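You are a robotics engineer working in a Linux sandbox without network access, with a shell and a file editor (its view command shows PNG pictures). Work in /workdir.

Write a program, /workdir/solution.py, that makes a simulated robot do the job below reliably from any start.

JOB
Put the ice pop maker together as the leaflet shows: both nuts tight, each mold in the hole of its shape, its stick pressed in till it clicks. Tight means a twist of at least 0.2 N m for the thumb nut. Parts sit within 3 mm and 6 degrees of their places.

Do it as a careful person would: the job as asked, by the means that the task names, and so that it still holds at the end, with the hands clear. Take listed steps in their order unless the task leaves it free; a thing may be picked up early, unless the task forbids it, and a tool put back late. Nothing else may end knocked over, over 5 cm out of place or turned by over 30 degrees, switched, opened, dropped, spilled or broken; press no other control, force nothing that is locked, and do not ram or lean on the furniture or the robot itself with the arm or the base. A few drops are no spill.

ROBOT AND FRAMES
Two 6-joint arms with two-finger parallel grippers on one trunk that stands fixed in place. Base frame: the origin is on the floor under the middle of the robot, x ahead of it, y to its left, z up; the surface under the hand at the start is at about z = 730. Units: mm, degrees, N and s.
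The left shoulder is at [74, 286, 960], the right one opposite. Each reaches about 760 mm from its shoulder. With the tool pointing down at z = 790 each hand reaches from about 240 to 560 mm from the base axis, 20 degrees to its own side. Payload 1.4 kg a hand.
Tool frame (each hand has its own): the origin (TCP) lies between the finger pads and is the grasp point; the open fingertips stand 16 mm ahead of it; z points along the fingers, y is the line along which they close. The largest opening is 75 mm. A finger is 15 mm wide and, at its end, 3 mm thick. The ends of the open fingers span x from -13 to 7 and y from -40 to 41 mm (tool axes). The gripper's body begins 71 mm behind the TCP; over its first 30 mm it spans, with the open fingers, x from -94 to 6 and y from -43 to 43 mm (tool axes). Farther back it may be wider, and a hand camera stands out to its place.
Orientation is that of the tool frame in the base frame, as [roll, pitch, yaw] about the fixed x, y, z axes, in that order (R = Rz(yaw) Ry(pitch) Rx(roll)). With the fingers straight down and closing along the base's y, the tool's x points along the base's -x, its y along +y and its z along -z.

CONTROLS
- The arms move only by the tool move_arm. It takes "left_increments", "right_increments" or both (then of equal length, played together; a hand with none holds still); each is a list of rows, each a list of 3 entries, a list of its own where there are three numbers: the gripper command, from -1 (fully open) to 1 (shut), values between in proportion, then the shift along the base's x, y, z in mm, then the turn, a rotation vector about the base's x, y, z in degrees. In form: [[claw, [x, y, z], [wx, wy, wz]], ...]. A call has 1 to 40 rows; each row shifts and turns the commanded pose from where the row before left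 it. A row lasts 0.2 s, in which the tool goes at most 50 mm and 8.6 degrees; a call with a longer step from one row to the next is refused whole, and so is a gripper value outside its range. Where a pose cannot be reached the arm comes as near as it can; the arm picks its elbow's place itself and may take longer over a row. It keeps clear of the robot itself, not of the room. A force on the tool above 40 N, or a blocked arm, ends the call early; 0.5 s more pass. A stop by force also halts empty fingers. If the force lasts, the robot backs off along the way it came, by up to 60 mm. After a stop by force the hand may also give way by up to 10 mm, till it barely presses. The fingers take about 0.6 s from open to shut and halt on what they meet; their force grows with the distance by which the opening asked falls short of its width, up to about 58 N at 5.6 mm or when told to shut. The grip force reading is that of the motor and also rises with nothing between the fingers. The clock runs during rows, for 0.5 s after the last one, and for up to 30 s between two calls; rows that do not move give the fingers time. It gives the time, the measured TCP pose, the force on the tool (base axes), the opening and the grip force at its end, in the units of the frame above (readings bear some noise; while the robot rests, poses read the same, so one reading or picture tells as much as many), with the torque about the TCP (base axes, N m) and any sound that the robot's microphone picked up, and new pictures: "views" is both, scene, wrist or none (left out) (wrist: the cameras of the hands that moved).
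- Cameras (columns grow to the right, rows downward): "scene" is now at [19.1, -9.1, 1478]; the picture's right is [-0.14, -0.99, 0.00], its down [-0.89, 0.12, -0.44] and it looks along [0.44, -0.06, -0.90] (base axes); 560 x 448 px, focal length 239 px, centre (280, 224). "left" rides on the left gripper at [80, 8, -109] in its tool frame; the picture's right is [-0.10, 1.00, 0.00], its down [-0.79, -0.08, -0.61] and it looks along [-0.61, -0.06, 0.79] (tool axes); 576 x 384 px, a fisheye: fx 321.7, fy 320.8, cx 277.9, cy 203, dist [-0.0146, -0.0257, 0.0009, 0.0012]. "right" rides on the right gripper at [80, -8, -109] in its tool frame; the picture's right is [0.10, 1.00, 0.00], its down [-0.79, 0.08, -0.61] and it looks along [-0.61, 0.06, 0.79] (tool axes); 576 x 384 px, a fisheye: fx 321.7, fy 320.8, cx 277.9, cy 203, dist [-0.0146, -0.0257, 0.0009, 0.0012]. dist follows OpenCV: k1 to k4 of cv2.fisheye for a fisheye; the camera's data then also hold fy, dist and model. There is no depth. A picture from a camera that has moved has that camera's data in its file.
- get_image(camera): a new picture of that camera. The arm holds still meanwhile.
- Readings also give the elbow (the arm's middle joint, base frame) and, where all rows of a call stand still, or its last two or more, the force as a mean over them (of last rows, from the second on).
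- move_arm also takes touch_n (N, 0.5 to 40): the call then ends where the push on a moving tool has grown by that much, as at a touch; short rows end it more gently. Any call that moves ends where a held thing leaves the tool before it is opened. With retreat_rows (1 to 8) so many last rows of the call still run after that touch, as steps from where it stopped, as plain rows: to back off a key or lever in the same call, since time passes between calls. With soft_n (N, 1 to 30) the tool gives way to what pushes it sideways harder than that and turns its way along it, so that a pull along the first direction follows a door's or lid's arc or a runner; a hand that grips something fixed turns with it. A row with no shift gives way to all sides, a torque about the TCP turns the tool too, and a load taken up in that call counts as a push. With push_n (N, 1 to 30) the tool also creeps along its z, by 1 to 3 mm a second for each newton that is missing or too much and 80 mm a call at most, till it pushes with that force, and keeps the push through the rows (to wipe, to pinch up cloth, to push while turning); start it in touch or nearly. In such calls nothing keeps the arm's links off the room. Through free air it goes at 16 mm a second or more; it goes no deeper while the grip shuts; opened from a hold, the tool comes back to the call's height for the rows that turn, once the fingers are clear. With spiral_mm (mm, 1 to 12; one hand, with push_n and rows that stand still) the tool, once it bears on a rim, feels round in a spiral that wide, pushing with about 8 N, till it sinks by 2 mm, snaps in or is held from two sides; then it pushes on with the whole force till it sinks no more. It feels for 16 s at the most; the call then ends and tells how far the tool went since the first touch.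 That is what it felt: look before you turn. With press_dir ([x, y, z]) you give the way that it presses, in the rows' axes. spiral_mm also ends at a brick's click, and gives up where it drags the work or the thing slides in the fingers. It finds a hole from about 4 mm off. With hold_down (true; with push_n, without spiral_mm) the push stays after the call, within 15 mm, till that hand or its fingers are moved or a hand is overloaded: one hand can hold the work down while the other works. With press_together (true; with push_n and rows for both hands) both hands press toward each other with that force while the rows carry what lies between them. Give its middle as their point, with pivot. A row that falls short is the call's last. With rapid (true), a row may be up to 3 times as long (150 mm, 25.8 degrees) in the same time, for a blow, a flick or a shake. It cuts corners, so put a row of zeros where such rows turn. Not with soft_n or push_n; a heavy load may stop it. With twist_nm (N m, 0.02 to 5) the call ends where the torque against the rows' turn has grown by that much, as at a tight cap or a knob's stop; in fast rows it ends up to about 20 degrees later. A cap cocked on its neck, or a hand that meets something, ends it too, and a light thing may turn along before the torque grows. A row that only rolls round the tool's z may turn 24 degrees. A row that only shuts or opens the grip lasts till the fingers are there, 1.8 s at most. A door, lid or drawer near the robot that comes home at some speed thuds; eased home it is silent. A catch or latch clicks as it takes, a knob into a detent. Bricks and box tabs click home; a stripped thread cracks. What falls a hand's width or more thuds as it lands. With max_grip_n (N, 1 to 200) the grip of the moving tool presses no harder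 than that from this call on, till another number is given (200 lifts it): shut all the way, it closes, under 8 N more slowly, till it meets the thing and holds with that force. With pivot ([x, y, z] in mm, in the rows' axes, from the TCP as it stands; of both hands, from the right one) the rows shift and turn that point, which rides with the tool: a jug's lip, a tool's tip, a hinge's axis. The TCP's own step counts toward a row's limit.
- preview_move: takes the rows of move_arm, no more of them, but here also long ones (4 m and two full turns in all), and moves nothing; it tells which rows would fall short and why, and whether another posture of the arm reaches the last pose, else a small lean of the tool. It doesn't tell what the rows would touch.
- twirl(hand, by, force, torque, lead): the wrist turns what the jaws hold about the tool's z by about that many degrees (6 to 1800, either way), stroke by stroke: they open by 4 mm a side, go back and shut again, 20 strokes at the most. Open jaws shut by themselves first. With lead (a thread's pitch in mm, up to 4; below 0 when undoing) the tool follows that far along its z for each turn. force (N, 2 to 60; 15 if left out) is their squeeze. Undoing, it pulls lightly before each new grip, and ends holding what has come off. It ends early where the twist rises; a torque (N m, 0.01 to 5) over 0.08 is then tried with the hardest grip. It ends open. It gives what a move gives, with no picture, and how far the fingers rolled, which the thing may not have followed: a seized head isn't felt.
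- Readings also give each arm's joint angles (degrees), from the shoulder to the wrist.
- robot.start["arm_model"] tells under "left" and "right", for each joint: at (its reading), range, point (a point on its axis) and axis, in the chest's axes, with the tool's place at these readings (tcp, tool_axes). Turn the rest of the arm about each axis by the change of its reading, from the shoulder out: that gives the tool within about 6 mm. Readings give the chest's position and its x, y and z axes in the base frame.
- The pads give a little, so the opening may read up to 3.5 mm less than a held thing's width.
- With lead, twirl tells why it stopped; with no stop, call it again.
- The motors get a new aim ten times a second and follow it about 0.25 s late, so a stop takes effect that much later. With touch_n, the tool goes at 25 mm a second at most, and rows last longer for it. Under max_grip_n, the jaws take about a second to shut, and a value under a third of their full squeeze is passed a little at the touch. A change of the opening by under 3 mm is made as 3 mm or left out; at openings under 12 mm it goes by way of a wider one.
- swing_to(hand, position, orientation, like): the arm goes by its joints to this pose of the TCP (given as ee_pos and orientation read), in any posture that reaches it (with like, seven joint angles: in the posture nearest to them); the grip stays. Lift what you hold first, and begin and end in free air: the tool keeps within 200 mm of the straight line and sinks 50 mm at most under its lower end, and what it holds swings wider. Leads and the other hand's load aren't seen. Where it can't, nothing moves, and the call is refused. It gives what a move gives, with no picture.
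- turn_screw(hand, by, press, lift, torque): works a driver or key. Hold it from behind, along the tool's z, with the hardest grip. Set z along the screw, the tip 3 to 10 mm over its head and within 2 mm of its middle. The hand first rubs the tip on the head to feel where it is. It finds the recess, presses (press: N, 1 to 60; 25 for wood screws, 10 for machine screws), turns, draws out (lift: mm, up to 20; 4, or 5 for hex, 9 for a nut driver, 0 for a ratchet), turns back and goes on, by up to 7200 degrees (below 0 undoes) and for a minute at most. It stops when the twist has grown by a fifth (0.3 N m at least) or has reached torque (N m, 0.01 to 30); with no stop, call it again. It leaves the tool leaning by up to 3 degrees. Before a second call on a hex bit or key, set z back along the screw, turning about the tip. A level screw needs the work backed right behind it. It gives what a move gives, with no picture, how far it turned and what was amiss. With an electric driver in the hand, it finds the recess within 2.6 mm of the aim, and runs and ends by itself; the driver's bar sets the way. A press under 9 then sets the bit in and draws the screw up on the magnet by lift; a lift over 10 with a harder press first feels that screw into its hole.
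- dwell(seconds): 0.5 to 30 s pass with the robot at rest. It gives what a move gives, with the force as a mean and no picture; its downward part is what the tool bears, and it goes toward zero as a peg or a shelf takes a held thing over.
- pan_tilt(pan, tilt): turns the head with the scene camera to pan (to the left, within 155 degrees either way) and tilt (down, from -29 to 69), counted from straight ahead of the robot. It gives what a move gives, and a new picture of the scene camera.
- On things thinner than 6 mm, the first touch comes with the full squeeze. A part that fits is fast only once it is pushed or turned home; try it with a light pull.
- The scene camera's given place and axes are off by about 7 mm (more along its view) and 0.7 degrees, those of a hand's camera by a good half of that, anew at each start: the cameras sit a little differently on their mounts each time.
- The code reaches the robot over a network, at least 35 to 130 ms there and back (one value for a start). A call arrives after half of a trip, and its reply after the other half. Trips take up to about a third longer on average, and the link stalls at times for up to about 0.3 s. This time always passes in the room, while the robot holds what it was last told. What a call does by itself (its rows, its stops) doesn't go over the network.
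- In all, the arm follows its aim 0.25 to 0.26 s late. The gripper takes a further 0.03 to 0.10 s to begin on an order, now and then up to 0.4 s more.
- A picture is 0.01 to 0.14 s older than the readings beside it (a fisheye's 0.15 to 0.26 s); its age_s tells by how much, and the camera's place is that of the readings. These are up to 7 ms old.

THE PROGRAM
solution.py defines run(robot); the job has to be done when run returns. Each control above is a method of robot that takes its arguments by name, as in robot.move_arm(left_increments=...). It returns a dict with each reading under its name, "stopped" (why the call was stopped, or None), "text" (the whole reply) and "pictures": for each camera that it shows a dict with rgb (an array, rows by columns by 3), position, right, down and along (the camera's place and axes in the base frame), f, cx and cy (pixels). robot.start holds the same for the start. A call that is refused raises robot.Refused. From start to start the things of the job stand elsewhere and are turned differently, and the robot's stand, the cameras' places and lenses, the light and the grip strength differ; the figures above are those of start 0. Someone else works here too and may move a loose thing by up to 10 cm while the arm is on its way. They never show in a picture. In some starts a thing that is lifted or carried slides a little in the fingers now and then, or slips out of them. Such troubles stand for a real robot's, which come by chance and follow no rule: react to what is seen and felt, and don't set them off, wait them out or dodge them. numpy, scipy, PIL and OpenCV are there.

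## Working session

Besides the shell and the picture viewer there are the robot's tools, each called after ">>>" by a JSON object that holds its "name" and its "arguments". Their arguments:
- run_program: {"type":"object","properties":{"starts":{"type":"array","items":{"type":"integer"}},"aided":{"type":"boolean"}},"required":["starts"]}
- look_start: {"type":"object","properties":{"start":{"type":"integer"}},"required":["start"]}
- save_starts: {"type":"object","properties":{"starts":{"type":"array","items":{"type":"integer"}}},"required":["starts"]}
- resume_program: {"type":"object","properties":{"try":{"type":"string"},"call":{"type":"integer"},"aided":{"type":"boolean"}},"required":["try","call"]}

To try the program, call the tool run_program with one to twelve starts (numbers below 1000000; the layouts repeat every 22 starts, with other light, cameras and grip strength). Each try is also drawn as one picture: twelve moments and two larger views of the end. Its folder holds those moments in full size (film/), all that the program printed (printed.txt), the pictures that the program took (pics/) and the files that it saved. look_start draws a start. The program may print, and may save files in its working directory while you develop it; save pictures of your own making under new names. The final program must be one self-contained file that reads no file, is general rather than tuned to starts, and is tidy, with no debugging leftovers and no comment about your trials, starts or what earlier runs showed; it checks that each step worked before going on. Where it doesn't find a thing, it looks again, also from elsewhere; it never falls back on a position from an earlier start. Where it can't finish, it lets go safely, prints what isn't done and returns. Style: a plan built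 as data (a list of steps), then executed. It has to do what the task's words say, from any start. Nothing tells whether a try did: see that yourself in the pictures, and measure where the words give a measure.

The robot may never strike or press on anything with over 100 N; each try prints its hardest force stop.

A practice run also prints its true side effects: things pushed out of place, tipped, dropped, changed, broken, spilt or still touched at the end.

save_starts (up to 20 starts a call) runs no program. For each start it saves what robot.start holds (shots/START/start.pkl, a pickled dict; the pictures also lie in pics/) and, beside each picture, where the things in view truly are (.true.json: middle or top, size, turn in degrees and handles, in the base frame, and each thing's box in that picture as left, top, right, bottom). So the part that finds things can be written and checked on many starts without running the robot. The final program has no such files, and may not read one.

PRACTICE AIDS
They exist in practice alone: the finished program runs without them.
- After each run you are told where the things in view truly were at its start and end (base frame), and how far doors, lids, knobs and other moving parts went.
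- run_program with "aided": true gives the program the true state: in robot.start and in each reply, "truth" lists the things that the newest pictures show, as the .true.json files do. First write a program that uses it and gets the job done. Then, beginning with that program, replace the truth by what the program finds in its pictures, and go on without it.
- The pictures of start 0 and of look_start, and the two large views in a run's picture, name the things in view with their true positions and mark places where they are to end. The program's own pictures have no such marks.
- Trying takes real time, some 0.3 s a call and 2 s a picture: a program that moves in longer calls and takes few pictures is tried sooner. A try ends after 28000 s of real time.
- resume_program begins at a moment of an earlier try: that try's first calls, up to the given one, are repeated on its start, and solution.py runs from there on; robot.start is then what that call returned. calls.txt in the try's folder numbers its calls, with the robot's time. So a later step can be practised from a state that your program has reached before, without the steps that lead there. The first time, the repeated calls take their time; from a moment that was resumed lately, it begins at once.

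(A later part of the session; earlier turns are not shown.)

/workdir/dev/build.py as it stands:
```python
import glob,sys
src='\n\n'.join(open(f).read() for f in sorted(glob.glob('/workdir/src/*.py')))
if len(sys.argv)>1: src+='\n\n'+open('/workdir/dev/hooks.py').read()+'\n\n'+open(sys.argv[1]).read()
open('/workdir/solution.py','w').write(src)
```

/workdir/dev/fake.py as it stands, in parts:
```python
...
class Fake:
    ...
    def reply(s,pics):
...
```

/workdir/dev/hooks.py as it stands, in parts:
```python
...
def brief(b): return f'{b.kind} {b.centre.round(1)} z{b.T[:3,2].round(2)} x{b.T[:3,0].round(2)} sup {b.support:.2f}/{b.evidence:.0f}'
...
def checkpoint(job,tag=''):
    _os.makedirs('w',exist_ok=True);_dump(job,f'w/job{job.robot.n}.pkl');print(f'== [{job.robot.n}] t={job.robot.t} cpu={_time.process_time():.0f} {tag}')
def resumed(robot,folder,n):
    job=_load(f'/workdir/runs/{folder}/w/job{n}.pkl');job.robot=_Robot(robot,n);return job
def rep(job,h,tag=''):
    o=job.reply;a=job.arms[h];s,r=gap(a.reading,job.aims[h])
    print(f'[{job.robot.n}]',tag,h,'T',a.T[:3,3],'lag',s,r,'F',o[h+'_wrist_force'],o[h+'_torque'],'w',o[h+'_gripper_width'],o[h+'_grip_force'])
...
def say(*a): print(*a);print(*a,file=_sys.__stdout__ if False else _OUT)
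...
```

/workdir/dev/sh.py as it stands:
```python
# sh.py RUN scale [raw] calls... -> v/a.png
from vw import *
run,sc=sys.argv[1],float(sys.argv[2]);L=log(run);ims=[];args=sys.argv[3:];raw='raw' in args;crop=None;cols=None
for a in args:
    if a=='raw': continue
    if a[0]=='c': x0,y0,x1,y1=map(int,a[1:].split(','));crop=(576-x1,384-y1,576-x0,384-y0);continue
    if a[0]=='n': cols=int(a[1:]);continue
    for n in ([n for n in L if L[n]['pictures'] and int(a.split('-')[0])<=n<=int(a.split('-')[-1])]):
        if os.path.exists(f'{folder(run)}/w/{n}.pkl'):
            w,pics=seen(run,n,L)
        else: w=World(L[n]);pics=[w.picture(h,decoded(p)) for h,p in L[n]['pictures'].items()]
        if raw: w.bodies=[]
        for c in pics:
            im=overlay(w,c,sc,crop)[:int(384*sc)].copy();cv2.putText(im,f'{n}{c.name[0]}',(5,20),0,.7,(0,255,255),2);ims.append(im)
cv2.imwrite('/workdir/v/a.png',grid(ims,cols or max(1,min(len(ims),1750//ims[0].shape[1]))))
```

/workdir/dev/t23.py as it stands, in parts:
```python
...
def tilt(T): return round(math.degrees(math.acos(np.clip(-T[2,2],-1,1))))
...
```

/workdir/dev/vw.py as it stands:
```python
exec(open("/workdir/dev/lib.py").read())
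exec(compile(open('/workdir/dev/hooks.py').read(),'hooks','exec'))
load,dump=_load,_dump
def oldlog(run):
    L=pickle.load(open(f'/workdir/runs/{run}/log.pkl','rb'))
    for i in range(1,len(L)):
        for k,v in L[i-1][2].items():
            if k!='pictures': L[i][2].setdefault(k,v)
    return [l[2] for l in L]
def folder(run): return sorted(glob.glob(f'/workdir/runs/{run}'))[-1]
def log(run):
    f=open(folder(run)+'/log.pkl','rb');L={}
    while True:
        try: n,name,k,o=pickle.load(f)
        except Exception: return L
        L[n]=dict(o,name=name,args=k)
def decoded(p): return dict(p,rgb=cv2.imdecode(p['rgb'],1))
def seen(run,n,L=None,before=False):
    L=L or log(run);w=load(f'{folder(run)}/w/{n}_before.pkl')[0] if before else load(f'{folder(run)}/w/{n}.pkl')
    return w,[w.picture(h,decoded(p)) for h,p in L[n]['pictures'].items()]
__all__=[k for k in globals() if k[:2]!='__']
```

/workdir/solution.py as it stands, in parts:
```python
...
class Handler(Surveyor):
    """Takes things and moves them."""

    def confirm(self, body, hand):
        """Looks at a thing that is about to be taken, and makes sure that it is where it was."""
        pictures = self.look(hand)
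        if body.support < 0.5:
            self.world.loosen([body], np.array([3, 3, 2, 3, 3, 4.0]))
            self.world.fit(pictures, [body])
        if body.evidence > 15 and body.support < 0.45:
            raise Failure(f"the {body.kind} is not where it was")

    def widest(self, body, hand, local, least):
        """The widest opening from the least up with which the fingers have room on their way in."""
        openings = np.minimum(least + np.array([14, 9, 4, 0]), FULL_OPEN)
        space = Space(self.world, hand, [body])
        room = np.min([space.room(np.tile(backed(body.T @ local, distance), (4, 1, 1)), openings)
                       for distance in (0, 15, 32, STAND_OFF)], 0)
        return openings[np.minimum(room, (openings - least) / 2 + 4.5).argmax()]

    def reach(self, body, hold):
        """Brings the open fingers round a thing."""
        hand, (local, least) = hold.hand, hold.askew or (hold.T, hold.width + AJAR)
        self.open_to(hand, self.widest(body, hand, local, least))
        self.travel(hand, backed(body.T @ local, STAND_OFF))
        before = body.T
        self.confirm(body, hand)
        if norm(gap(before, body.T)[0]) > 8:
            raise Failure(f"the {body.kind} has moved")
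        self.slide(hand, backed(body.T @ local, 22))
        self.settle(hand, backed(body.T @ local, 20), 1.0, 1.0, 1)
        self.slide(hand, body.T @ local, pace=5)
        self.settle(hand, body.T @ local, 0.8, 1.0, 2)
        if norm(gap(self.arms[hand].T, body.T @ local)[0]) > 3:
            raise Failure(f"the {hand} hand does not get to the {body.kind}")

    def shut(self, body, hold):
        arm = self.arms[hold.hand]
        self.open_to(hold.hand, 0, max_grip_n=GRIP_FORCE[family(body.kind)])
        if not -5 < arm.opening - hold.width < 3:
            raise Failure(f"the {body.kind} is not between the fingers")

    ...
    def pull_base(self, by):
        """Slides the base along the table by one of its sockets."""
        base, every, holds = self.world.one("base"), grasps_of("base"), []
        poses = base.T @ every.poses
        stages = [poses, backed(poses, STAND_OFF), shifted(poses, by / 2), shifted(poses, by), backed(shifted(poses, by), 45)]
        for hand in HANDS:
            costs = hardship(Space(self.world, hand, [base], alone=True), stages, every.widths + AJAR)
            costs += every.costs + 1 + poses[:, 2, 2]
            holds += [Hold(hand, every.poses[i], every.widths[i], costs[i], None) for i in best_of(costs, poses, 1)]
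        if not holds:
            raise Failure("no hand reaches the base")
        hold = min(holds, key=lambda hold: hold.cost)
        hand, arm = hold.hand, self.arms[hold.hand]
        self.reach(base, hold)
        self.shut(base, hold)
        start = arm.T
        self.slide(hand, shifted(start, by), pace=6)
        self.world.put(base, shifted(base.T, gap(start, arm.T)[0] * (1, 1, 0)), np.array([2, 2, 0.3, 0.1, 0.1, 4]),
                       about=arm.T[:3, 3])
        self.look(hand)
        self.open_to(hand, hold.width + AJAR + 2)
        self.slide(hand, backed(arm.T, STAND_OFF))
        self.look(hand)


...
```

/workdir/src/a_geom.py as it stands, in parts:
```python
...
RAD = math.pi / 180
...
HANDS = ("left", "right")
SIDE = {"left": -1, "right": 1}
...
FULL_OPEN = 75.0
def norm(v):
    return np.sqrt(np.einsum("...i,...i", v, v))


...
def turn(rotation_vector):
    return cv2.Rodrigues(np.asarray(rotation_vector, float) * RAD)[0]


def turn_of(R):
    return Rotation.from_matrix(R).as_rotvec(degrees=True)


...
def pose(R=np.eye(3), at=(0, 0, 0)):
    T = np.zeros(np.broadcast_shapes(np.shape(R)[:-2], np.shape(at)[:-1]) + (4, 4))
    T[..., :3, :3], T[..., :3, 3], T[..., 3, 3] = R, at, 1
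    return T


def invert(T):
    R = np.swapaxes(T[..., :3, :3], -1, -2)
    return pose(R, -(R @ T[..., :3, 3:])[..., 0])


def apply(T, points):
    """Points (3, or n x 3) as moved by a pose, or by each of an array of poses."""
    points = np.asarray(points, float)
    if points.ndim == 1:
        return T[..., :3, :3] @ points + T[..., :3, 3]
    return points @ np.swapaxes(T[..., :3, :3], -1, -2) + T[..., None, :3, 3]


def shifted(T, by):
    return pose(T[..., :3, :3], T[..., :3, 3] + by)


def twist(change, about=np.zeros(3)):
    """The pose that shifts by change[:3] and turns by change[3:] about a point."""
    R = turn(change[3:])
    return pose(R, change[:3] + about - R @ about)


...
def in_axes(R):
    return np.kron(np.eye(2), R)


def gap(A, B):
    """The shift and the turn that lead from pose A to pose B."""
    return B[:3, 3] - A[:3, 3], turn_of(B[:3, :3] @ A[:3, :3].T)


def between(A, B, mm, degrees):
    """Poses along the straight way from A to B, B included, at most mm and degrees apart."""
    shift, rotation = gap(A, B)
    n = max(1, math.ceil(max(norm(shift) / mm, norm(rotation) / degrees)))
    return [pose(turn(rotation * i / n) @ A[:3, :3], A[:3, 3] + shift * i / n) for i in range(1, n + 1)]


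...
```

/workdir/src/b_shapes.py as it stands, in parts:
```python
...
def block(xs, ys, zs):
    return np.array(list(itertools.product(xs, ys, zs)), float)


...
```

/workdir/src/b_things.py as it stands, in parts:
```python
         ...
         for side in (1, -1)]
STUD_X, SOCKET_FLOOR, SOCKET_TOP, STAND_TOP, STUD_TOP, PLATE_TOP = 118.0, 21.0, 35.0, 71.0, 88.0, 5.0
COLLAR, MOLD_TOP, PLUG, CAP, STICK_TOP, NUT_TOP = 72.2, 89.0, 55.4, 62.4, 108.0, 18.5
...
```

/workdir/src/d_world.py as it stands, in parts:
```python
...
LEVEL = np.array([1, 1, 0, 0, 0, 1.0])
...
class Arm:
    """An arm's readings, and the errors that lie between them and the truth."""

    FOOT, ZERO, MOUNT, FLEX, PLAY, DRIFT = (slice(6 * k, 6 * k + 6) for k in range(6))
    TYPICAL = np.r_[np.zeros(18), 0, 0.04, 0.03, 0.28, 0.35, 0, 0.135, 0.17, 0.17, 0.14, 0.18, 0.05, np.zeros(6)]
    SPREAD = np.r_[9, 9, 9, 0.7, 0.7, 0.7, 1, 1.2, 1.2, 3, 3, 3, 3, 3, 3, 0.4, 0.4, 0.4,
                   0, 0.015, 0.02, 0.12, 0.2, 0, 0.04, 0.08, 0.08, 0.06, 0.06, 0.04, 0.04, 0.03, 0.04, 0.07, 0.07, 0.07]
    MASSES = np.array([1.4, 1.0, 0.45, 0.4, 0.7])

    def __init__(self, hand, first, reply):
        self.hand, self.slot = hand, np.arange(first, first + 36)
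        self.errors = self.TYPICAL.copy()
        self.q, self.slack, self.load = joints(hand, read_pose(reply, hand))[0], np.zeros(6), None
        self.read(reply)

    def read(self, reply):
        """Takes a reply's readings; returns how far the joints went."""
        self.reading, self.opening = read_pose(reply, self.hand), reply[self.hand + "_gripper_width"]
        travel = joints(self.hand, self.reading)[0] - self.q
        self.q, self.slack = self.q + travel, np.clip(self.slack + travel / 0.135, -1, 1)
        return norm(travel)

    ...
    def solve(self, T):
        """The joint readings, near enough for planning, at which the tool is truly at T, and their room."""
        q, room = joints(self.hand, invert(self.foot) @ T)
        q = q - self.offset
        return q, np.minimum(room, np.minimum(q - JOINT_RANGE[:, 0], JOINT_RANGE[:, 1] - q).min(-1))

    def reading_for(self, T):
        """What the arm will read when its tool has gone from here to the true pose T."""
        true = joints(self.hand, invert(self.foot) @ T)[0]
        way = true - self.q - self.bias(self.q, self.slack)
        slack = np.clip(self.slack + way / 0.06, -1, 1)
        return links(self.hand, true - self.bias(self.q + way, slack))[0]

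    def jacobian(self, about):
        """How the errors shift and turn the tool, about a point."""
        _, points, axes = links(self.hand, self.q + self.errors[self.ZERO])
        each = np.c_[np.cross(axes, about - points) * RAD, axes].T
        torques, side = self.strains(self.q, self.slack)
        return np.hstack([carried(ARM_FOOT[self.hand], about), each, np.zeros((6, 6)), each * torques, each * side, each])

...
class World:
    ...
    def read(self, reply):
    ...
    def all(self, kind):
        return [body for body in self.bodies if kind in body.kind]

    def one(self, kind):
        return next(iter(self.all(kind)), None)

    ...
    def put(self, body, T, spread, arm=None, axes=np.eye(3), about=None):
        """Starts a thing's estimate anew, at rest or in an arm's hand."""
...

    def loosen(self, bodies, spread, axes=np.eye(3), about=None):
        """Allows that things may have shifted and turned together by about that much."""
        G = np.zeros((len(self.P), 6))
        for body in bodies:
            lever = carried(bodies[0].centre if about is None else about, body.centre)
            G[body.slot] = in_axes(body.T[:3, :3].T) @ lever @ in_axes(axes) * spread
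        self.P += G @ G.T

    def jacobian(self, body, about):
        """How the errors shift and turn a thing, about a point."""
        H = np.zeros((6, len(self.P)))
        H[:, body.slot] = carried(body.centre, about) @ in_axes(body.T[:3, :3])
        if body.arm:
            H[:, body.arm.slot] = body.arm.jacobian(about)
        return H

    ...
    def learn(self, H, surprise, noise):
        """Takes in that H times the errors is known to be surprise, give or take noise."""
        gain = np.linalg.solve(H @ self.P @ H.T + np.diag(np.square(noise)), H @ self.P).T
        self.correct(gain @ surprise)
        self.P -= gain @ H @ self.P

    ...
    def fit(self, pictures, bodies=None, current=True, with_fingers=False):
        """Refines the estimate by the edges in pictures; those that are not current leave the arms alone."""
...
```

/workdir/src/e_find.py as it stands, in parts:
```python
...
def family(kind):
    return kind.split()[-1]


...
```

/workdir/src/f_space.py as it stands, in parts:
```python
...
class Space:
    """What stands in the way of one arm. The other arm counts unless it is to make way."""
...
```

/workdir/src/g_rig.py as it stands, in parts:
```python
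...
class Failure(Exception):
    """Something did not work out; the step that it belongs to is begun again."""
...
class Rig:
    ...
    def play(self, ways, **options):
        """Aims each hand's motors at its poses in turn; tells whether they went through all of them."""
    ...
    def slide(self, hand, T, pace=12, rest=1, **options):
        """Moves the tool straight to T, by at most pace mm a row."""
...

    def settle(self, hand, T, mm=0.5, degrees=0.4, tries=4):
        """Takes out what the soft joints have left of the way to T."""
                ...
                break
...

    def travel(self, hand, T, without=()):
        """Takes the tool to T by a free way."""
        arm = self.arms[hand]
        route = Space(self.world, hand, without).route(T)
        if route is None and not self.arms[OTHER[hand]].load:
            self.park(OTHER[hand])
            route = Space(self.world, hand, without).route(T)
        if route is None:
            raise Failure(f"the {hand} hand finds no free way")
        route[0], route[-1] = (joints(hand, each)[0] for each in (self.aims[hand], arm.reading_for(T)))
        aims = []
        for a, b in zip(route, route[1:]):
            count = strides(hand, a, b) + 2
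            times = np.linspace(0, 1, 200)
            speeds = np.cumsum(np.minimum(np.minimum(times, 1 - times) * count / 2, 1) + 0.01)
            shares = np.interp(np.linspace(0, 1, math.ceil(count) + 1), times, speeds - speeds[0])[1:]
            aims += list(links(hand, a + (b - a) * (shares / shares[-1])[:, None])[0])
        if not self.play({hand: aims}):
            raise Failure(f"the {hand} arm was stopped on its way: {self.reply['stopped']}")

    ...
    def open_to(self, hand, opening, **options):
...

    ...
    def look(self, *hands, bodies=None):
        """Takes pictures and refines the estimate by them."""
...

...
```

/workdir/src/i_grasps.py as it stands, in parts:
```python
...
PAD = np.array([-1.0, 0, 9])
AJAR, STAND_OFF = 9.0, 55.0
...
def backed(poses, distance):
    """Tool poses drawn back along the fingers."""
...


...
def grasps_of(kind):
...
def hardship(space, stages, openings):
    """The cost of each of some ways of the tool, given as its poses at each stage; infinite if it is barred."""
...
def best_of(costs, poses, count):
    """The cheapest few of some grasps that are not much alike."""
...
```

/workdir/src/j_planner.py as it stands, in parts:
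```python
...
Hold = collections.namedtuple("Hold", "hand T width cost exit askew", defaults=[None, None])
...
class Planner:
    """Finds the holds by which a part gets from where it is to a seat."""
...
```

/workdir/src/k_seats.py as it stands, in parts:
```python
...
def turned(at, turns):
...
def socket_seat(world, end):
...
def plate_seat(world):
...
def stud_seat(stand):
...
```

View /workdir/v/a.png

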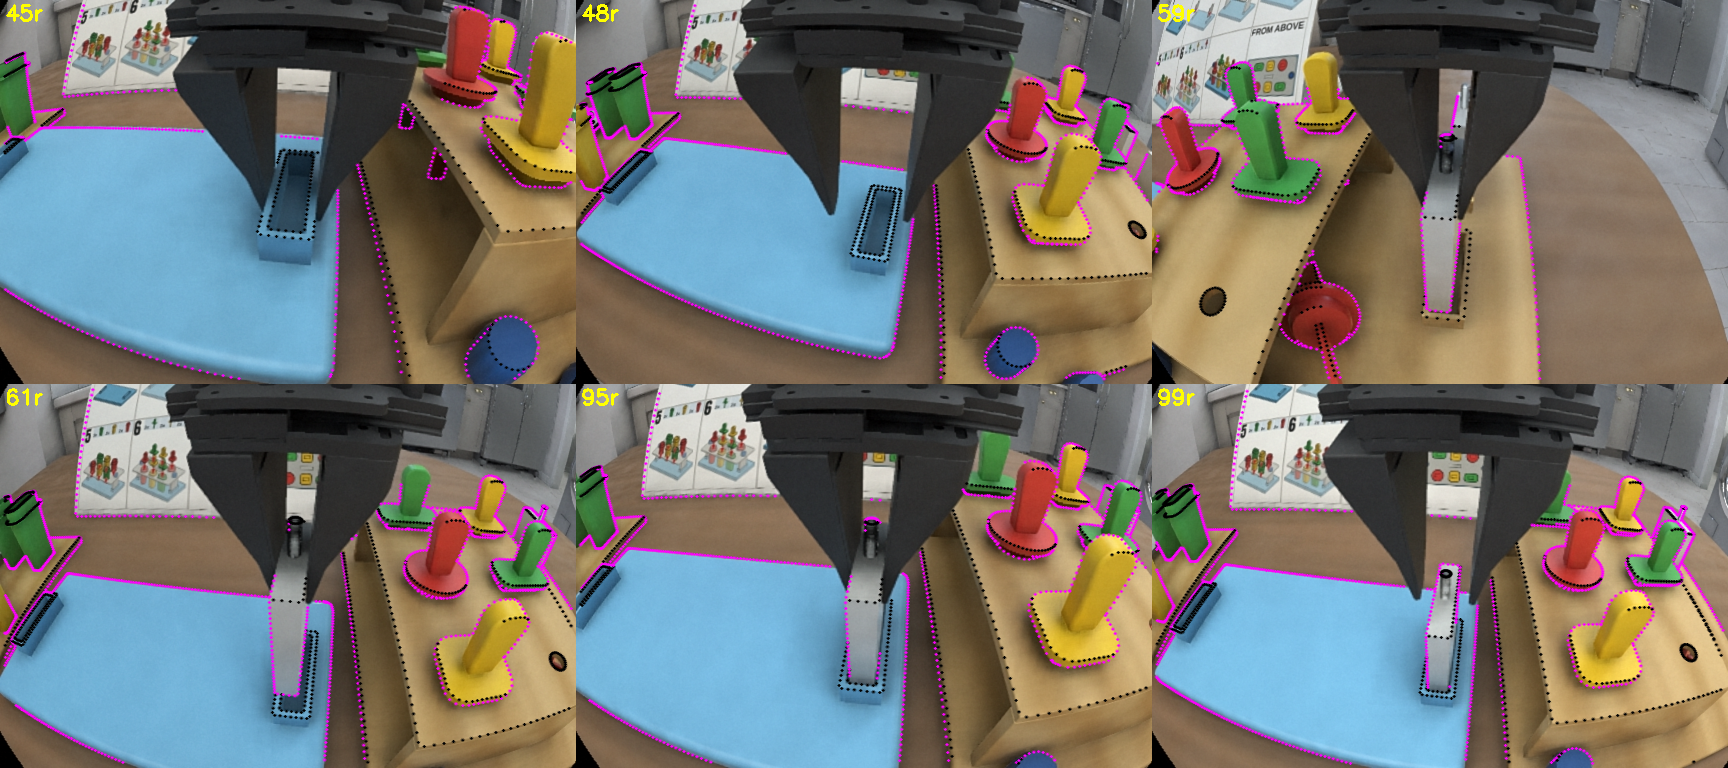

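```bash
cd /workdir
python3 - <<'E'
p='src/b_things.py';s=open(p).read()
s=s.replace('118.0, 21.0, 35.0','118.0, 20.0, 35.0');open(p,'w').write(s)
p='src/d_world.py';s=open(p).read()
s=s.replace('''    def loosen(self, bodies''','''    def pass_to(self, body, arm):
        """Notes that a thing rides with an arm from now on, or with none."""
        before = self.jacobian(body, body.centre)
        if body.arm and body.arm.load is body:
            body.arm.load = None
        body.arm = arm
        if arm:
            body.grip, arm.load = invert(arm.T) @ body.T, body
        after, G = self.jacobian(body, body.centre), np.eye(len(self.P))
        G[body.slot] += np.linalg.solve(after[:, body.slot], before - after)
        self.P = G @ self.P @ G.T

    def tie(self, body, T, holder, spread, axes, about):
        """Takes in that an arm or a thing keeps a thing at T, give or take spread along and about some axes."""
        H = self.jacobian(body, about)
        if isinstance(holder, Arm):
            H[:, holder.slot] -= holder.jacobian(about)
        else:
            H -= self.jacobian(holder, about)
        way = T @ invert(body.T)
        self.learn(in_axes(axes.T) @ H, in_axes(axes.T) @ np.r_[apply(way, about) - about, turn_of(way[:3, :3])], spread)

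    def jolt(self, arm):
        """Allows that an arm bends under a load, or springs back from one."""
        i = arm.slot[Arm.DRIFT]
        self.P[i, i] += Arm.BENDING ** 2

    def loosen(self, bodies''')
s=s.replace('''    MASSES = ''','''    BENDING = np.array([0.15, 0.15, 0.2, 0.35, 0.35, 0.35])
    MASSES = ''')
open(p,'w').write(s)
E
cat > src/l_handling.py <<'E'
# ------------------------------------------------------------------ taking, carrying and letting go

GRIP_FORCE = {"base": 50, "stand": 50, "plate": 200, "nut": 40, "mold": 25, "stick": 50}
IN_HAND = np.array([1.2, 0.5, 1.2, 1.5, 3, 1.5])


class Handler(Surveyor):
    """Takes things and moves them."""

    def confirm(self, body, hand):
        """Looks at a thing that is about to be taken, and makes sure that it is where it was."""
        pictures = self.look(hand)
        if body.support < 0.5:
            self.world.loosen([body], np.array([3, 3, 2, 3, 3, 4.0]))
            self.world.fit(pictures, [body])
        if body.evidence > 15 and body.support < 0.45:
            raise Failure(f"the {body.kind} is not where it was")

    def widest(self, body, hand, local, least):
        """The widest opening from the least up with which the fingers have room on their way in."""
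        openings = np.minimum(least + np.array([14, 9, 4, 0]), FULL_OPEN)
        space = Space(self.world, hand, [body])
        room = np.min([space.room(np.tile(backed(body.T @ local, distance), (4, 1, 1)), openings)
                       for distance in (0, 15, 32, STAND_OFF)], 0)
        return openings[np.minimum(room, (openings - least) / 2 + 4.5).argmax()]

    def reach(self, body, hold):
        """Brings the open fingers round a thing."""
        hand, (local, least) = hold.hand, hold.askew or (hold.T, hold.width + AJAR)
        self.openings[hand] = self.widest(body, hand, local, least)
        self.travel(hand, backed(body.T @ local, STAND_OFF))
        before = body.T
        self.confirm(body, hand)
        if norm(gap(before, body.T)[0]) > 8:
            raise Failure(f"the {body.kind} has moved")
        self.slide(hand, backed(body.T @ local, 22))
        self.settle(hand, backed(body.T @ local, 20), 1.5, 1.0, 1)
        self.slide(hand, body.T @ local, pace=5)
        self.settle(hand, body.T @ local, 1.2, 1.0, 2)
        if norm(gap(self.arms[hand].T, body.T @ local)[0]) > 3:
            raise Failure(f"the {hand} hand does not get to the {body.kind}")

    def shut(self, body, hold):
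        arm = self.arms[hold.hand]
        self.open_to(hold.hand, 0, max_grip_n=GRIP_FORCE[family(body.kind)])
        if not -5 < arm.opening - hold.width < 3:
            raise Failure(f"the {body.kind} is not between the fingers")

    def note_held(self, body, hold):
        """Takes in that the fingers have shut on a thing, which centres it and turns it flat to them."""
        world, arm = self.world, self.arms[hold.hand]
        T, axes, pad = arm.T @ invert(hold.T), arm.T[:3, :3], apply(arm.T, PAD)
        if hold.askew:
            world.put(body, T, 2 * IN_HAND, arm, axes, pad)
        else:
            world.pass_to(body, arm)
            world.loosen([body], np.array([0.4, 3, 0.4, 3, 1.5, 3]), axes, pad)
            world.tie(body, T, arm, np.array([4, 0.3, 4, 0.8, 6, 0.8]), axes, pad)

    def take(self, body, hold):
        hand, arm = hold.hand, self.arms[hold.hand]
        self.reach(body, hold)
        self.shut(body, hold)
        self.note_held(body, hold)
        start = arm.T
        for by in hold.exit:
            self.slide(hand, shifted(start, by), pace=8, rest=0)
        self.look(hand)

    def let_go(self, hand):
        """Opens the fingers and draws them back."""
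        arm = self.arms[hand]
        body = arm.load
        self.world.jolt(arm)
        self.world.pass_to(body, None)
        self.open_to(hand, min(arm.opening + AJAR + 2, FULL_OPEN))
        self.slide(hand, backed(arm.T, 45), pace=8)

    def pull_base(self, by):
        """Slides the base along the table by one of its sockets."""
        base, every, holds = self.world.one("base"), grasps_of("base"), []
        poses = base.T @ every.poses
        stages = [poses, backed(poses, STAND_OFF), shifted(poses, by / 2), shifted(poses, by), backed(shifted(poses, by), 45)]
        for hand in HANDS:
            costs = hardship(Space(self.world, hand, [base], alone=True), stages, every.widths + AJAR)
            costs += every.costs + 1 + poses[:, 2, 2]
            holds += [Hold(hand, every.poses[i], every.widths[i], costs[i], None) for i in best_of(costs, poses, 1)]
        if not holds:
            raise Failure("no hand reaches the base")
        hold = min(holds, key=lambda hold: hold.cost)
        hand, arm = hold.hand, self.arms[hold.hand]
        self.reach(base, hold)
        self.shut(base, hold)
        start = arm.T
        self.slide(hand, shifted(start, by), pace=6)
        self.slide(hand, shifted(start, by), pace=3)
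        shift, rotation = gap(start, arm.T)
        base.T = twist(np.r_[shift, rotation] * LEVEL, start[:3, 3]) @ base.T
        self.world.loosen([base], np.array([2, 2, 0.1, 0.05, 0.05, 3]), about=arm.T[:3, 3])
        self.aims[hand] = self.relaxed(hand)
        self.open_to(hand, hold.width + AJAR + 2)
        self.slide(hand, backed(arm.T, STAND_OFF))
        self.look(hand)

    def off_by(self, body, T):
        """How far the underside of a thing lies sideways from where it would be at pose T, at the most."""
        low, high = body.shape.solids[0].low, body.shape.solids[0].high
        corners = block((low[0], high[0]), (low[1], high[1]), (low[2],)) * (0.85, 0.5, 1)
        return norm((apply(body.T, corners) - apply(T, corners))[:, :2]).max()

    def line_up(self, body, T, within, tries=6):
        """Brings a held thing to T, until it lies no more than so far to the side."""
        for _ in range(tries):
            self.slide(body.arm.hand, T @ invert(body.grip), pace=6)
            if self.off_by(body, T) < within and abs(body.T[2, 3] - T[2, 3]) < 2:
                break

    def lower(self, hand, depth, pace=3):
        """Aims the tool so much lower; tells by how much it falls short of that."""
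        arm, before = self.arms[hand], self.arms[hand].T[2, 3]
        aims = between(self.aims[hand], shifted(self.aims[hand], -depth * Z), pace, 9)
        self.play({hand: aims + aims[-1:]})
        return depth - (before - arm.T[2, 3])
E
python3 - <<'E'
p='/workdir/src/l_handling.py';s=open(p).read()
s=s.replace("        self.aims[hand] = self.relaxed(hand)\n","        self.relax(hand)\n");open(p,'w').write(s)
p='/workdir/src/g_rig.py';s=open(p).read()
s=s.replace('''    def travel(self''','''    def relax(self, hand):
        """Aims the motors at where the tool is, so that it presses on nothing."""
        self.play({hand: between(self.aims[hand], self.arms[hand].reading, 12, 6)})

    def travel(self''');open(p,'w').write(s)
E
cat > dev/x3.py <<'E'
def state(job,b,seat,leg,tag):
    T=seat.parent.T@leg.T;s,r=gap(T,b.T);print(tag,'err',s,r,'off %.2f'%job.off_by(b,T),end=' ');rep(job,leg.hold.hand)
def insert(job,b,seat,spread):
    w=job.world
    leg=Planner(w,b).leg(seat);print(b.kind,leg.hold.hand,leg.to,leg.hold.width,leg.hold.cost,leg.hold.exit)
    job.take(b,leg.hold);h=leg.hold.hand;a=job.arms[h];rep(job,h,'taken');print(brief(b),gap(invert(leg.hold.T),b.grip))
    at=lambda up:shifted(seat.parent.T@leg.T,up*Z)
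    job.travel(h,at(seat.lead+14)@invert(b.grip));job.look(h);checkpoint(job,'hover '+b.kind)
    for k in range(4):
        job.line_up(b,at(seat.lead+3),.7);state(job,b,seat,leg,'lined')
        short=job.lower(h,10);state(job,b,seat,leg,'short %.1f'%short)
        if short<4: break
        job.lower(h,-10)
    job.lower(h,b.T[2,3]-at(0)[2,3]+5);state(job,b,seat,leg,'down')
    job.let_go(h);w.loosen([b],np.array([1,1,1,1,1,1.]));w.tie(b,at(0),seat.parent,np.array(spread),at(0)[:3,:3],at(0)[:3,3])
    job.look(h);say(brief(b),apply(invert(seat.parent.T),b.T[:3,3]));checkpoint(job,'done '+b.kind)
@guarded
def run(robot):
    job=resumed(robot,'009_start9',34);w=job.world
    base=w.one('base')
    job.pull_base(np.array([430-base.T[0,3],0,0]));say(brief(base));checkpoint(job,'pulled')
    for b,e in zip(w.all('stand'),(1,-1)):
        insert(job,b,socket_seat(w,e),(.6,.6,.3,.3,.5,.7))
    insert(job,w.one('plate'),plate_seat(w),(1,1,.5,.5,.3,.4))
E
python3 dev/build.py dev/x3.py
```

```text
(no output)
```

>>> {"name": "resume_program", "arguments": {"try": "009_start9", "call": 34}}

```text
start 9: the program ran to its end; ended at 245 s after 73 calls; force stops 0; side effects: none; picture: runs/011_start9/film.png
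truly, at the start (base frame, mm): freezer base middle [540.0, -65.0, 747.0], turned -90.0 degrees; end stand middle [490.0, -450.0, 782.0], turned -90.0 degrees; end stand middle [585.0, -450.0, 782.0], turned -90.0 degrees; mold plate middle [490.0, 310.0, 761.0], turned 0.0 degrees; round mold middle [400.0, 200.0, 782.0], turned 0.0 degrees; round mold middle [400.0, 138.0, 782.0], turned 0.0 degrees; square mold middle [490.0, 200.0, 782.0], turned 0.0 degrees; square mold middle [470.0, 126.0, 782.0], turned -178.0 degrees; flat mold middle [580.0, 200.0, 782.0], turned 0.0 degrees; flat mold middle [580.0, 138.0, 782.0], turned 0.0 degrees; thumb nut middle [334.0, -319.0, 744.0], turned -8.0 degrees; thumb nut middle [366.0, -272.0, 747.0], turned 84.0 degrees; round pop stick middle [490.0, -280.0, 800.0], turned -90.0 degrees; round pop stick middle [433.0, -393.0, 762.0], turned 34.0 degrees; square pop stick middle [565.0, -355.0, 800.0], turned -90.0 degrees; square pop stick middle [415.0, -280.0, 800.0], turned -90.0 degrees
truly, at the end (base frame, mm): freezer base middle [446.0, -71.0, 747.0], turned -95.0 degrees; end stand middle [456.0, 47.0, 794.0], turned -95.0 degrees; end stand middle [437.0, -188.0, 794.0], turned -95.0 degrees; mold plate middle [447.0, -70.0, 831.0], turned -95.0 degrees; round mold middle [401.0, 200.0, 782.0], turned 0.0 degrees; round mold middle [401.0, 138.0, 782.0], turned 0.0 degrees; square mold middle [491.0, 200.0, 782.0], turned 0.0 degrees; square mold middle [471.0, 126.0, 782.0], turned -178.0 degrees; flat mold middle [581.0, 200.0, 782.0], turned 0.0 degrees; flat mold middle [581.0, 138.0, 782.0], turned 0.0 degrees; thumb nut middle [334.0, -319.0, 744.0], turned -8.0 degrees; thumb nut middle [366.0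, -272.0, 747.0], turned 84.0 degrees; round pop stick middle [490.0, -280.0, 800.0], turned -90.0 degrees; round pop stick middle [433.0, -393.0, 762.0], turned 34.0 degrees; square pop stick middle [565.0, -355.0, 800.0], turned -90.0 degrees; square pop stick middle [415.0, -280.0, 800.0], turned -90.0 degrees
base [449.2 -69.5 747.8] z[0. 0. 1.] x[ 0.08  1.   -0.  ] sup 0.89/330
stand [458.3  47.9 794.1] z[-0. -0.  1.] x[0.08 1.   0.  ] sup 0.72/81 [117.99   0.48  19.83]
stand [ 439.4 -187.2  794.4] z[-0. -0.  1.] x[0.07 1.   0.  ] sup 0.79/80 [-117.9     0.35   20.  ]
plate [450.1 -68.3 831.3] z[-0.  0.  1.] x[-0.08 -1.    0.  ] sup 0.81/380 [ 1.17 -0.33 90.12]
```

```bash
cd /workdir; cat runs/011_start9/out.txt
```

```text
base [449.2 -69.5 747.8] z[0. 0. 1.] x[ 0.08  1.   -0.  ] sup 0.89/330
== [48] t=128.5 cpu=1 pulled
stand right seat 12.2 0.01366946737319057 [array([ 0.,  0., 25.])]
[57] taken right T [ 486.24 -447.91  819.36] lag [2.44 0.09 5.68] [-0.38 -0.56 -0.13] F [0.0, -0.5, -0.8] [0.02, -0.05, -0.01] w 11.2 54.7
stand [ 490.  -447.6  799.7] z[-0.02 -0.01  1.  ] x[0.   1.   0.01] sup 0.78/69 (array([-2.48,  0.49, -0.2 ]), array([-0.24, -2.  ,  0.45]))
== [59] t=150.6 cpu=4 hover stand
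lined err [-0.1  -0.5  19.13] [ 0.07 -0.29 -0.04] off 0.52 [63]  right T [455.18  47.86 833.18] lag [0.09 3.19 4.4 ] [ 0.39 -0.19 -0.04] F [-4.5, -4.4, -1.1] [0.02, -0.04, -0.01] w 11.2 55.7
short 3.7 err [ 1.37  0.65 12.82] [ 0.26 -0.5  -0.03] off 1.52 [64]  right T [456.42  48.8  826.85] lag [-0.91  1.99  0.7 ] [ 0.21  0.01 -0.09] F [1.4, 0.6, 0.6] [-0.02, 0.02, 0.0] w 11.2 55.1
down err [ 1.99  0.85 -0.47] [ 0.46 -0.9  -0.05] off 2.17 [65]  right T [456.59  48.78 813.54] lag [-0.51  1.39 -3.82] [ 0.03  0.42 -0.14] F [1.8, 1.3, 2.6] [-0.02, -0.05, 0.0] w 11.2 54.9
stand [458.3  47.9 794.1] z[-0. -0.  1.] x[0.08 1.   0.  ] sup 0.72/81 [117.99   0.48  19.83]
== [68] t=163.2 cpu=4 done stand
stand right seat 12.2 0.05392898826121165 [array([ 0.,  0., 25.])]
[78] taken right T [ 581.84 -447.53  815.74] lag [ 3.24 -0.35  7.58] [-0.32 -0.8   0.11] F [-0.4, 0.7, -0.5] [0.02, -0.04, 0.01] w 11.2 55.2
stand [ 585.7 -447.6  798.4] z[-0.03 -0.    1.  ] x[0.01 1.   0.  ] sup 0.64/74 (array([-1.32, -0.25, -1.59]), array([ 0.25, -2.14,  0.17]))
== [80] t=191.9 cpu=7 hover stand
lined err [ 0.13  0.29 16.13] [0.06 0.07 0.09] off 0.34 [82]  right T [ 436.9  -186.53  827.77] lag [ 0.98 -0.9   0.31] [-0.17 -0.36 -0.51] F [0.2, -0.7, -0.8] [0.02, 0.01, 0.01] w 11.2 55.1
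short 2.8 err [2.01 0.8  8.93] [ 0.26 -0.36  0.08] off 2.18 [83]  right T [ 438.32 -186.24  820.55] lag [-0.32 -1.4  -2.49] [-0.42  0.05 -0.55] F [0.0, 0.7, -0.3] [0.0, -0.02, 0.06] w 11.2 54.6
down err [2.01 0.2  0.63] [ 0.26 -0.36 -0.03] off 2.03 [84]  right T [ 438.32 -186.84  812.25] lag [-0.22 -0.9  -8.12] [-0.42  0.05 -0.45] F [-1.9, -0.2, 7.3] [-0.06, 0.0, 0.01] w 11.2 54.6
stand [ 439.4 -187.2  794.4] z[-0. -0.  1.] x[0.07 1.   0.  ] sup 0.79/80 [-117.9     0.35   20.  ]
== [87] t=202.4 cpu=7 done stand
plate left seat 10.0 0.6171519484355233 [array([ 0.,  0., 75.])]
[96] taken left T [478.   310.08 835.03] lag [ 9.31 -0.22 10.43] [ 0.4  -2.24  0.13] F [1.0, 0.5, -2.8] [0.0, -0.01, -0.06] w 11.5 55.3
plate [488.5 310.6 824.2] z[0.04 0.   1.  ] x[ 1.    0.   -0.04] sup 0.77/346 (array([-2.97,  0.52,  2.55]), array([-0.05, -0.09, -0.1 ]))
== [99] t=234.4 cpu=15 hover plate
lined err [-0.06 -0.1  18.36] [-0.04  0.16 -0.14] off 0.38 [102]  left T [449.94 -58.5  861.09] lag [ 4.68 -2.69  7.39] [-1.65 -1.2  -0.19] F [-0.3, -0.9, -1.1] [0.01, 0.04, 0.0] w 11.5 55.5
short 3.8 err [ 0.45 -0.26 12.22] [-0.39 -0.15 -0.08] off 0.69 [103]  left T [450.32 -58.53 854.89] lag [ 4.28 -2.59  3.69] [-1.31 -0.9  -0.25] F [0.2, -0.2, -1.0] [0.05, 0.02, 0.03] w 11.5 55.0
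down err [ 0.81 -0.32  0.14] [-0.52 -0.28  0.07] off 1.01 [104]  left T [450.6  -58.54 842.78] lag [ 3.98 -2.49 -1.34] [-1.19 -0.77 -0.4 ] F [0.5, -0.3, 1.8] [0.42, 0.02, -0.02] w 11.5 55.2
plate [450.1 -68.3 831.3] z[-0.  0.  1.] x[-0.08 -1.    0.  ] sup 0.81/380 [ 1.17 -0.33 90.12]
== [107] t=245.3 cpu=15 done plate
```

```bash
cd /workdir/dev; cat > t30.py <<'E'
from t23 import *
job=load(folder('011_start9')+'/w/job107.pkl');w=job.world
for b in w.bodies: print(brief(b))
for b in w.all('nut'):
  for st in w.all('stand'):
    t=time.time();leg=Planner(w,b).leg(stud_seat(st))
    print(b.centre,st.centre,leg and (leg.hold.hand,leg.to,leg.hold.cost,tilt(b.T@leg.hold.T),leg.hold.askew is not None,leg.hold.exit),time.time()-t)
E
python3 t30.py; python3 sh.py 009_start9 0.75 n4 20-34
```

```text
platform [ 43.2   0.  824.9] z[ 0. -0.  1.] x[ 1. -0. -0.] sup 0.93/61
base [449.5 -69.5 747.7] z[0. 0. 1.] x[ 0.08  1.   -0.  ] sup 0.90/22
rack [ 493.1 -368.8  766. ] z[-0.  0.  1.] x[ 1. -0.  0.] sup 0.79/70
board [492.7 245.6 733.7] z[-0. -0.  1.] x[1. 0. 0.] sup 0.00/0
plate [450.1 -68.3 831.3] z[-0.  0.  1.] x[-0.08 -1.    0.  ] sup 0.81/380
leaflet [772.3 -47.1 860.9] z[-0.  0.  1.] x[ 1.   -0.06  0.  ] sup 0.79/76
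stand [458.6  47.9 793.8] z[-0.   -0.01  1.  ] x[0.08 1.   0.01] sup 0.51/13
stand [ 439.7 -187.1  794.2] z[-0. -0.  1.] x[0.07 1.   0.  ] sup 0.78/8
round mold [402.9 138.4 783.2] z[-0.  0.  1.] x[-0.99  0.17 -0.  ] sup 0.00/0
round mold [403.  200.6 782.7] z[-0.  0.  1.] x[-0.92  0.39 -0.  ] sup 0.00/0
square mold [492.8 200.6 782.5] z[0. 0. 1.] x[ 1.    0.01 -0.  ] sup 0.00/0
square mold [473.  126.5 782.9] z[-0.  0.  1.] x[-0.03  1.   -0.  ] sup 0.00/0
flat mold [582.6 200.5 782.8] z[0. 0. 1.] x[-1. -0.  0.] sup 0.00/0
flat mold [582.8 138.5 782.9] z[-0. -0.  1.] x[-1.  0. -0.] sup 0.00/0
nut [ 337.9 -317.3  744.8] z[-0.39  0.01  0.92] x[ 0.89 -0.23  0.38] sup 0.00/0
nut [ 368.9 -270.7  748.3] z[ 0.03 -0.02  1.  ] x[-0.95 -0.3   0.02] sup 0.00/0
round stick [ 493.3 -278.9  800.1] z[-0.01  0.    1.  ] x[-0.01 -1.    0.  ] sup 0.75/33
square stick [ 568.4 -353.8  800.2] z[-0.01 -0.    1.  ] x[-0.  1.  0.] sup 0.79/22
square stick [ 418.4 -278.8  799.9] z[-0.01  0.    1.  ] x[-0.  1. -0.] sup 0.75/24
flat stick [ 493.3 -353.8  800.1] z[-0.01  0.    1.  ] x[ 0.  1. -0.] sup 0.38/20
flat stick [ 568.4 -278.9  800.1] z[-0.01  0.    1.  ] x[ 0. -1.  0.] sup 0.79/45
round stick [ 435.5 -391.7  762.8] z[ 0.8   0.53 -0.29] x[0.24 0.16 0.96] sup 0.00/0
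[ 337.88 -317.31  744.77] [458.63  47.85 793.82] ('right', 'shelf', np.float64(0.7595587248833849), 23, False, [array([ 0.,  0., 25.])]) 3.8836028575897217
[ 337.88 -317.31  744.77] [ 439.75 -187.12  794.22] ('right', 'seat', np.float64(0.8913202596357676), 23, False, [array([ 0.,  0., 25.])]) 0.17788052558898926
[ 368.89 -270.71  748.3 ] [458.63  47.85 793.82] None 20.094391345977783
[ 368.89 -270.71  748.3 ] [ 439.75 -187.12  794.22] ('right', 'shelf', np.float64(6.227551468764406), 29, True, [array([ 0.,  0., 75.])]) 12.551074981689453
```

View /workdir/v/a.png

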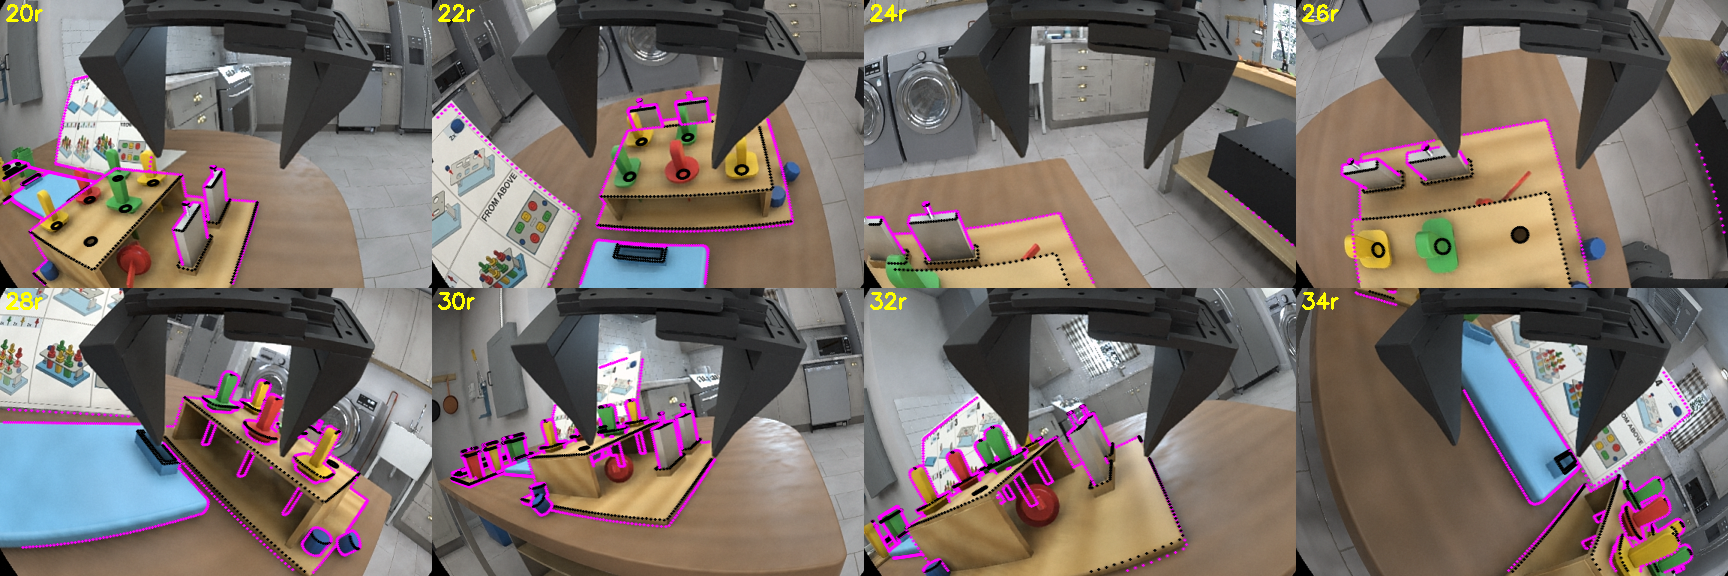

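```bash
cd /workdir; cat > dev/x4.py <<'E'
def state(job,b,T,tag):
    s,r=gap(T,b.T);print(tag,'err',s,'tilt',b.T[:2,2]/RAD,'q6 %.0f'%b.arm.q[5],end=' ');rep(job,b.arm.hand)
@guarded
def run(robot):
    job=resumed(robot,'011_start9',107);w=job.world
    b=w.all('nut')[0];st=w.all('stand')[1];seat=stud_seat(st)
    leg=Planner(w,b).leg(seat)
    job.take(b,leg.hold);h=leg.hold.hand;a=job.arms[h];rep(job,h,'taken');print(brief(b),gap(invert(leg.hold.T),b.grip))
    ts=np.arange(0,360,5);tools=st.T@turned((0,0,STUD_TOP),ts)@invert(b.grip);q,room=a.solve(tools)
    k=(abs(q[:,5]*SIDE[h]+100)+999*(room<5)).argmin();print(q[k],room[k])
    at=lambda up,by=0:st.T@turned((0,0,STUD_TOP+up),ts[k]-by)
    job.travel(h,at(16)@invert(b.grip));job.look(h);checkpoint(job,'hover')
    job.line_up(b,at(3),.6);state(job,b,at(0),'lined');job.look(h);state(job,b,at(0),'seen')
    for i in range(5):
        job.lower(h,3);state(job,b,at(0),'low')
    w.jolt(a);job.look(h);state(job,b,at(0),'seen');checkpoint(job,'on')
    for i in range(6):
        T=a.T;axis=b.T[:3,3];base=job.aims[h];r0=a.reading_for(T);aims=[]
        for j in range(1,6):
            s,r=gap(r0,a.reading_for(twist(np.array([0,0,0,0,0,-6.*j]),axis)@T));aims.append(pose(turn(r)@base[:3,:3],base[:3,3]+s))
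        job.play({h:aims+aims[-1:]});state(job,b,at(0),'turn');print(job.reply['text'][-200:] if 'sound' in job.reply['text'] else '')
    job.look(h);checkpoint(job,'turned')
    for i in range(4):
        job.lower(h,-4);state(job,b,at(0),'pull')
    job.look(h)
E
python3 dev/build.py dev/x4.py
```

```text
(no output)
```

>>> {"name": "resume_program", "arguments": {"try": "011_start9", "call": 107}}

```text
start 9: the program ran to its end; ended at 295 s after 34 calls; force stops 0; side effects: pop nut is still touched; picture: runs/012_start9/film.png
truly, at the start (base frame, mm): freezer base middle [540.0, -65.0, 747.0], turned -90.0 degrees; end stand middle [490.0, -450.0, 782.0], turned -90.0 degrees; end stand middle [585.0, -450.0, 782.0], turned -90.0 degrees; mold plate middle [490.0, 310.0, 761.0], turned 0.0 degrees; round mold middle [400.0, 200.0, 782.0], turned 0.0 degrees; round mold middle [400.0, 138.0, 782.0], turned 0.0 degrees; square mold middle [490.0, 200.0, 782.0], turned 0.0 degrees; square mold middle [470.0, 126.0, 782.0], turned -178.0 degrees; flat mold middle [580.0, 200.0, 782.0], turned 0.0 degrees; flat mold middle [580.0, 138.0, 782.0], turned 0.0 degrees; thumb nut middle [334.0, -319.0, 744.0], turned -8.0 degrees; thumb nut middle [366.0, -272.0, 747.0], turned 84.0 degrees; round pop stick middle [490.0, -280.0, 800.0], turned -90.0 degrees; round pop stick middle [433.0, -393.0, 762.0], turned 34.0 degrees; square pop stick middle [565.0, -355.0, 800.0], turned -90.0 degrees; square pop stick middle [415.0, -280.0, 800.0], turned -90.0 degrees
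truly, at the end (base frame, mm): freezer base middle [446.0, -71.0, 747.0], turned -95.0 degrees; end stand middle [456.0, 47.0, 794.0], turned -95.0 degrees; end stand middle [437.0, -188.0, 800.0], turned -95.0 degrees; mold plate middle [447.0, -70.0, 835.0], turned -95.0 degrees; round mold middle [401.0, 200.0, 782.0], turned 0.0 degrees; round mold middle [401.0, 138.0, 782.0], turned 0.0 degrees; square mold middle [491.0, 200.0, 782.0], turned 0.0 degrees; square mold middle [471.0, 126.0, 782.0], turned -178.0 degrees; flat mold middle [581.0, 200.0, 782.0], turned 0.0 degrees; flat mold middle [581.0, 138.0, 782.0], turned 0.0 degrees; thumb nut middle [437.0, -188.0, 846.0], turned -84.0 degrees; thumb nut middle [366.0, -272.0, 747.0], turned 84.0 degrees; round pop stick middle [490.0, -280.0, 800.0], turned -90.0 degrees; square pop stick middle [565.0, -355.0, 800.0], turned -90.0 degrees; square pop stick middle [415.0, -280.0, 800.0], turned -90.0 degrees; flat pop stick middle [565.0, -280.0, 800.0], turned -90.0 degrees
```

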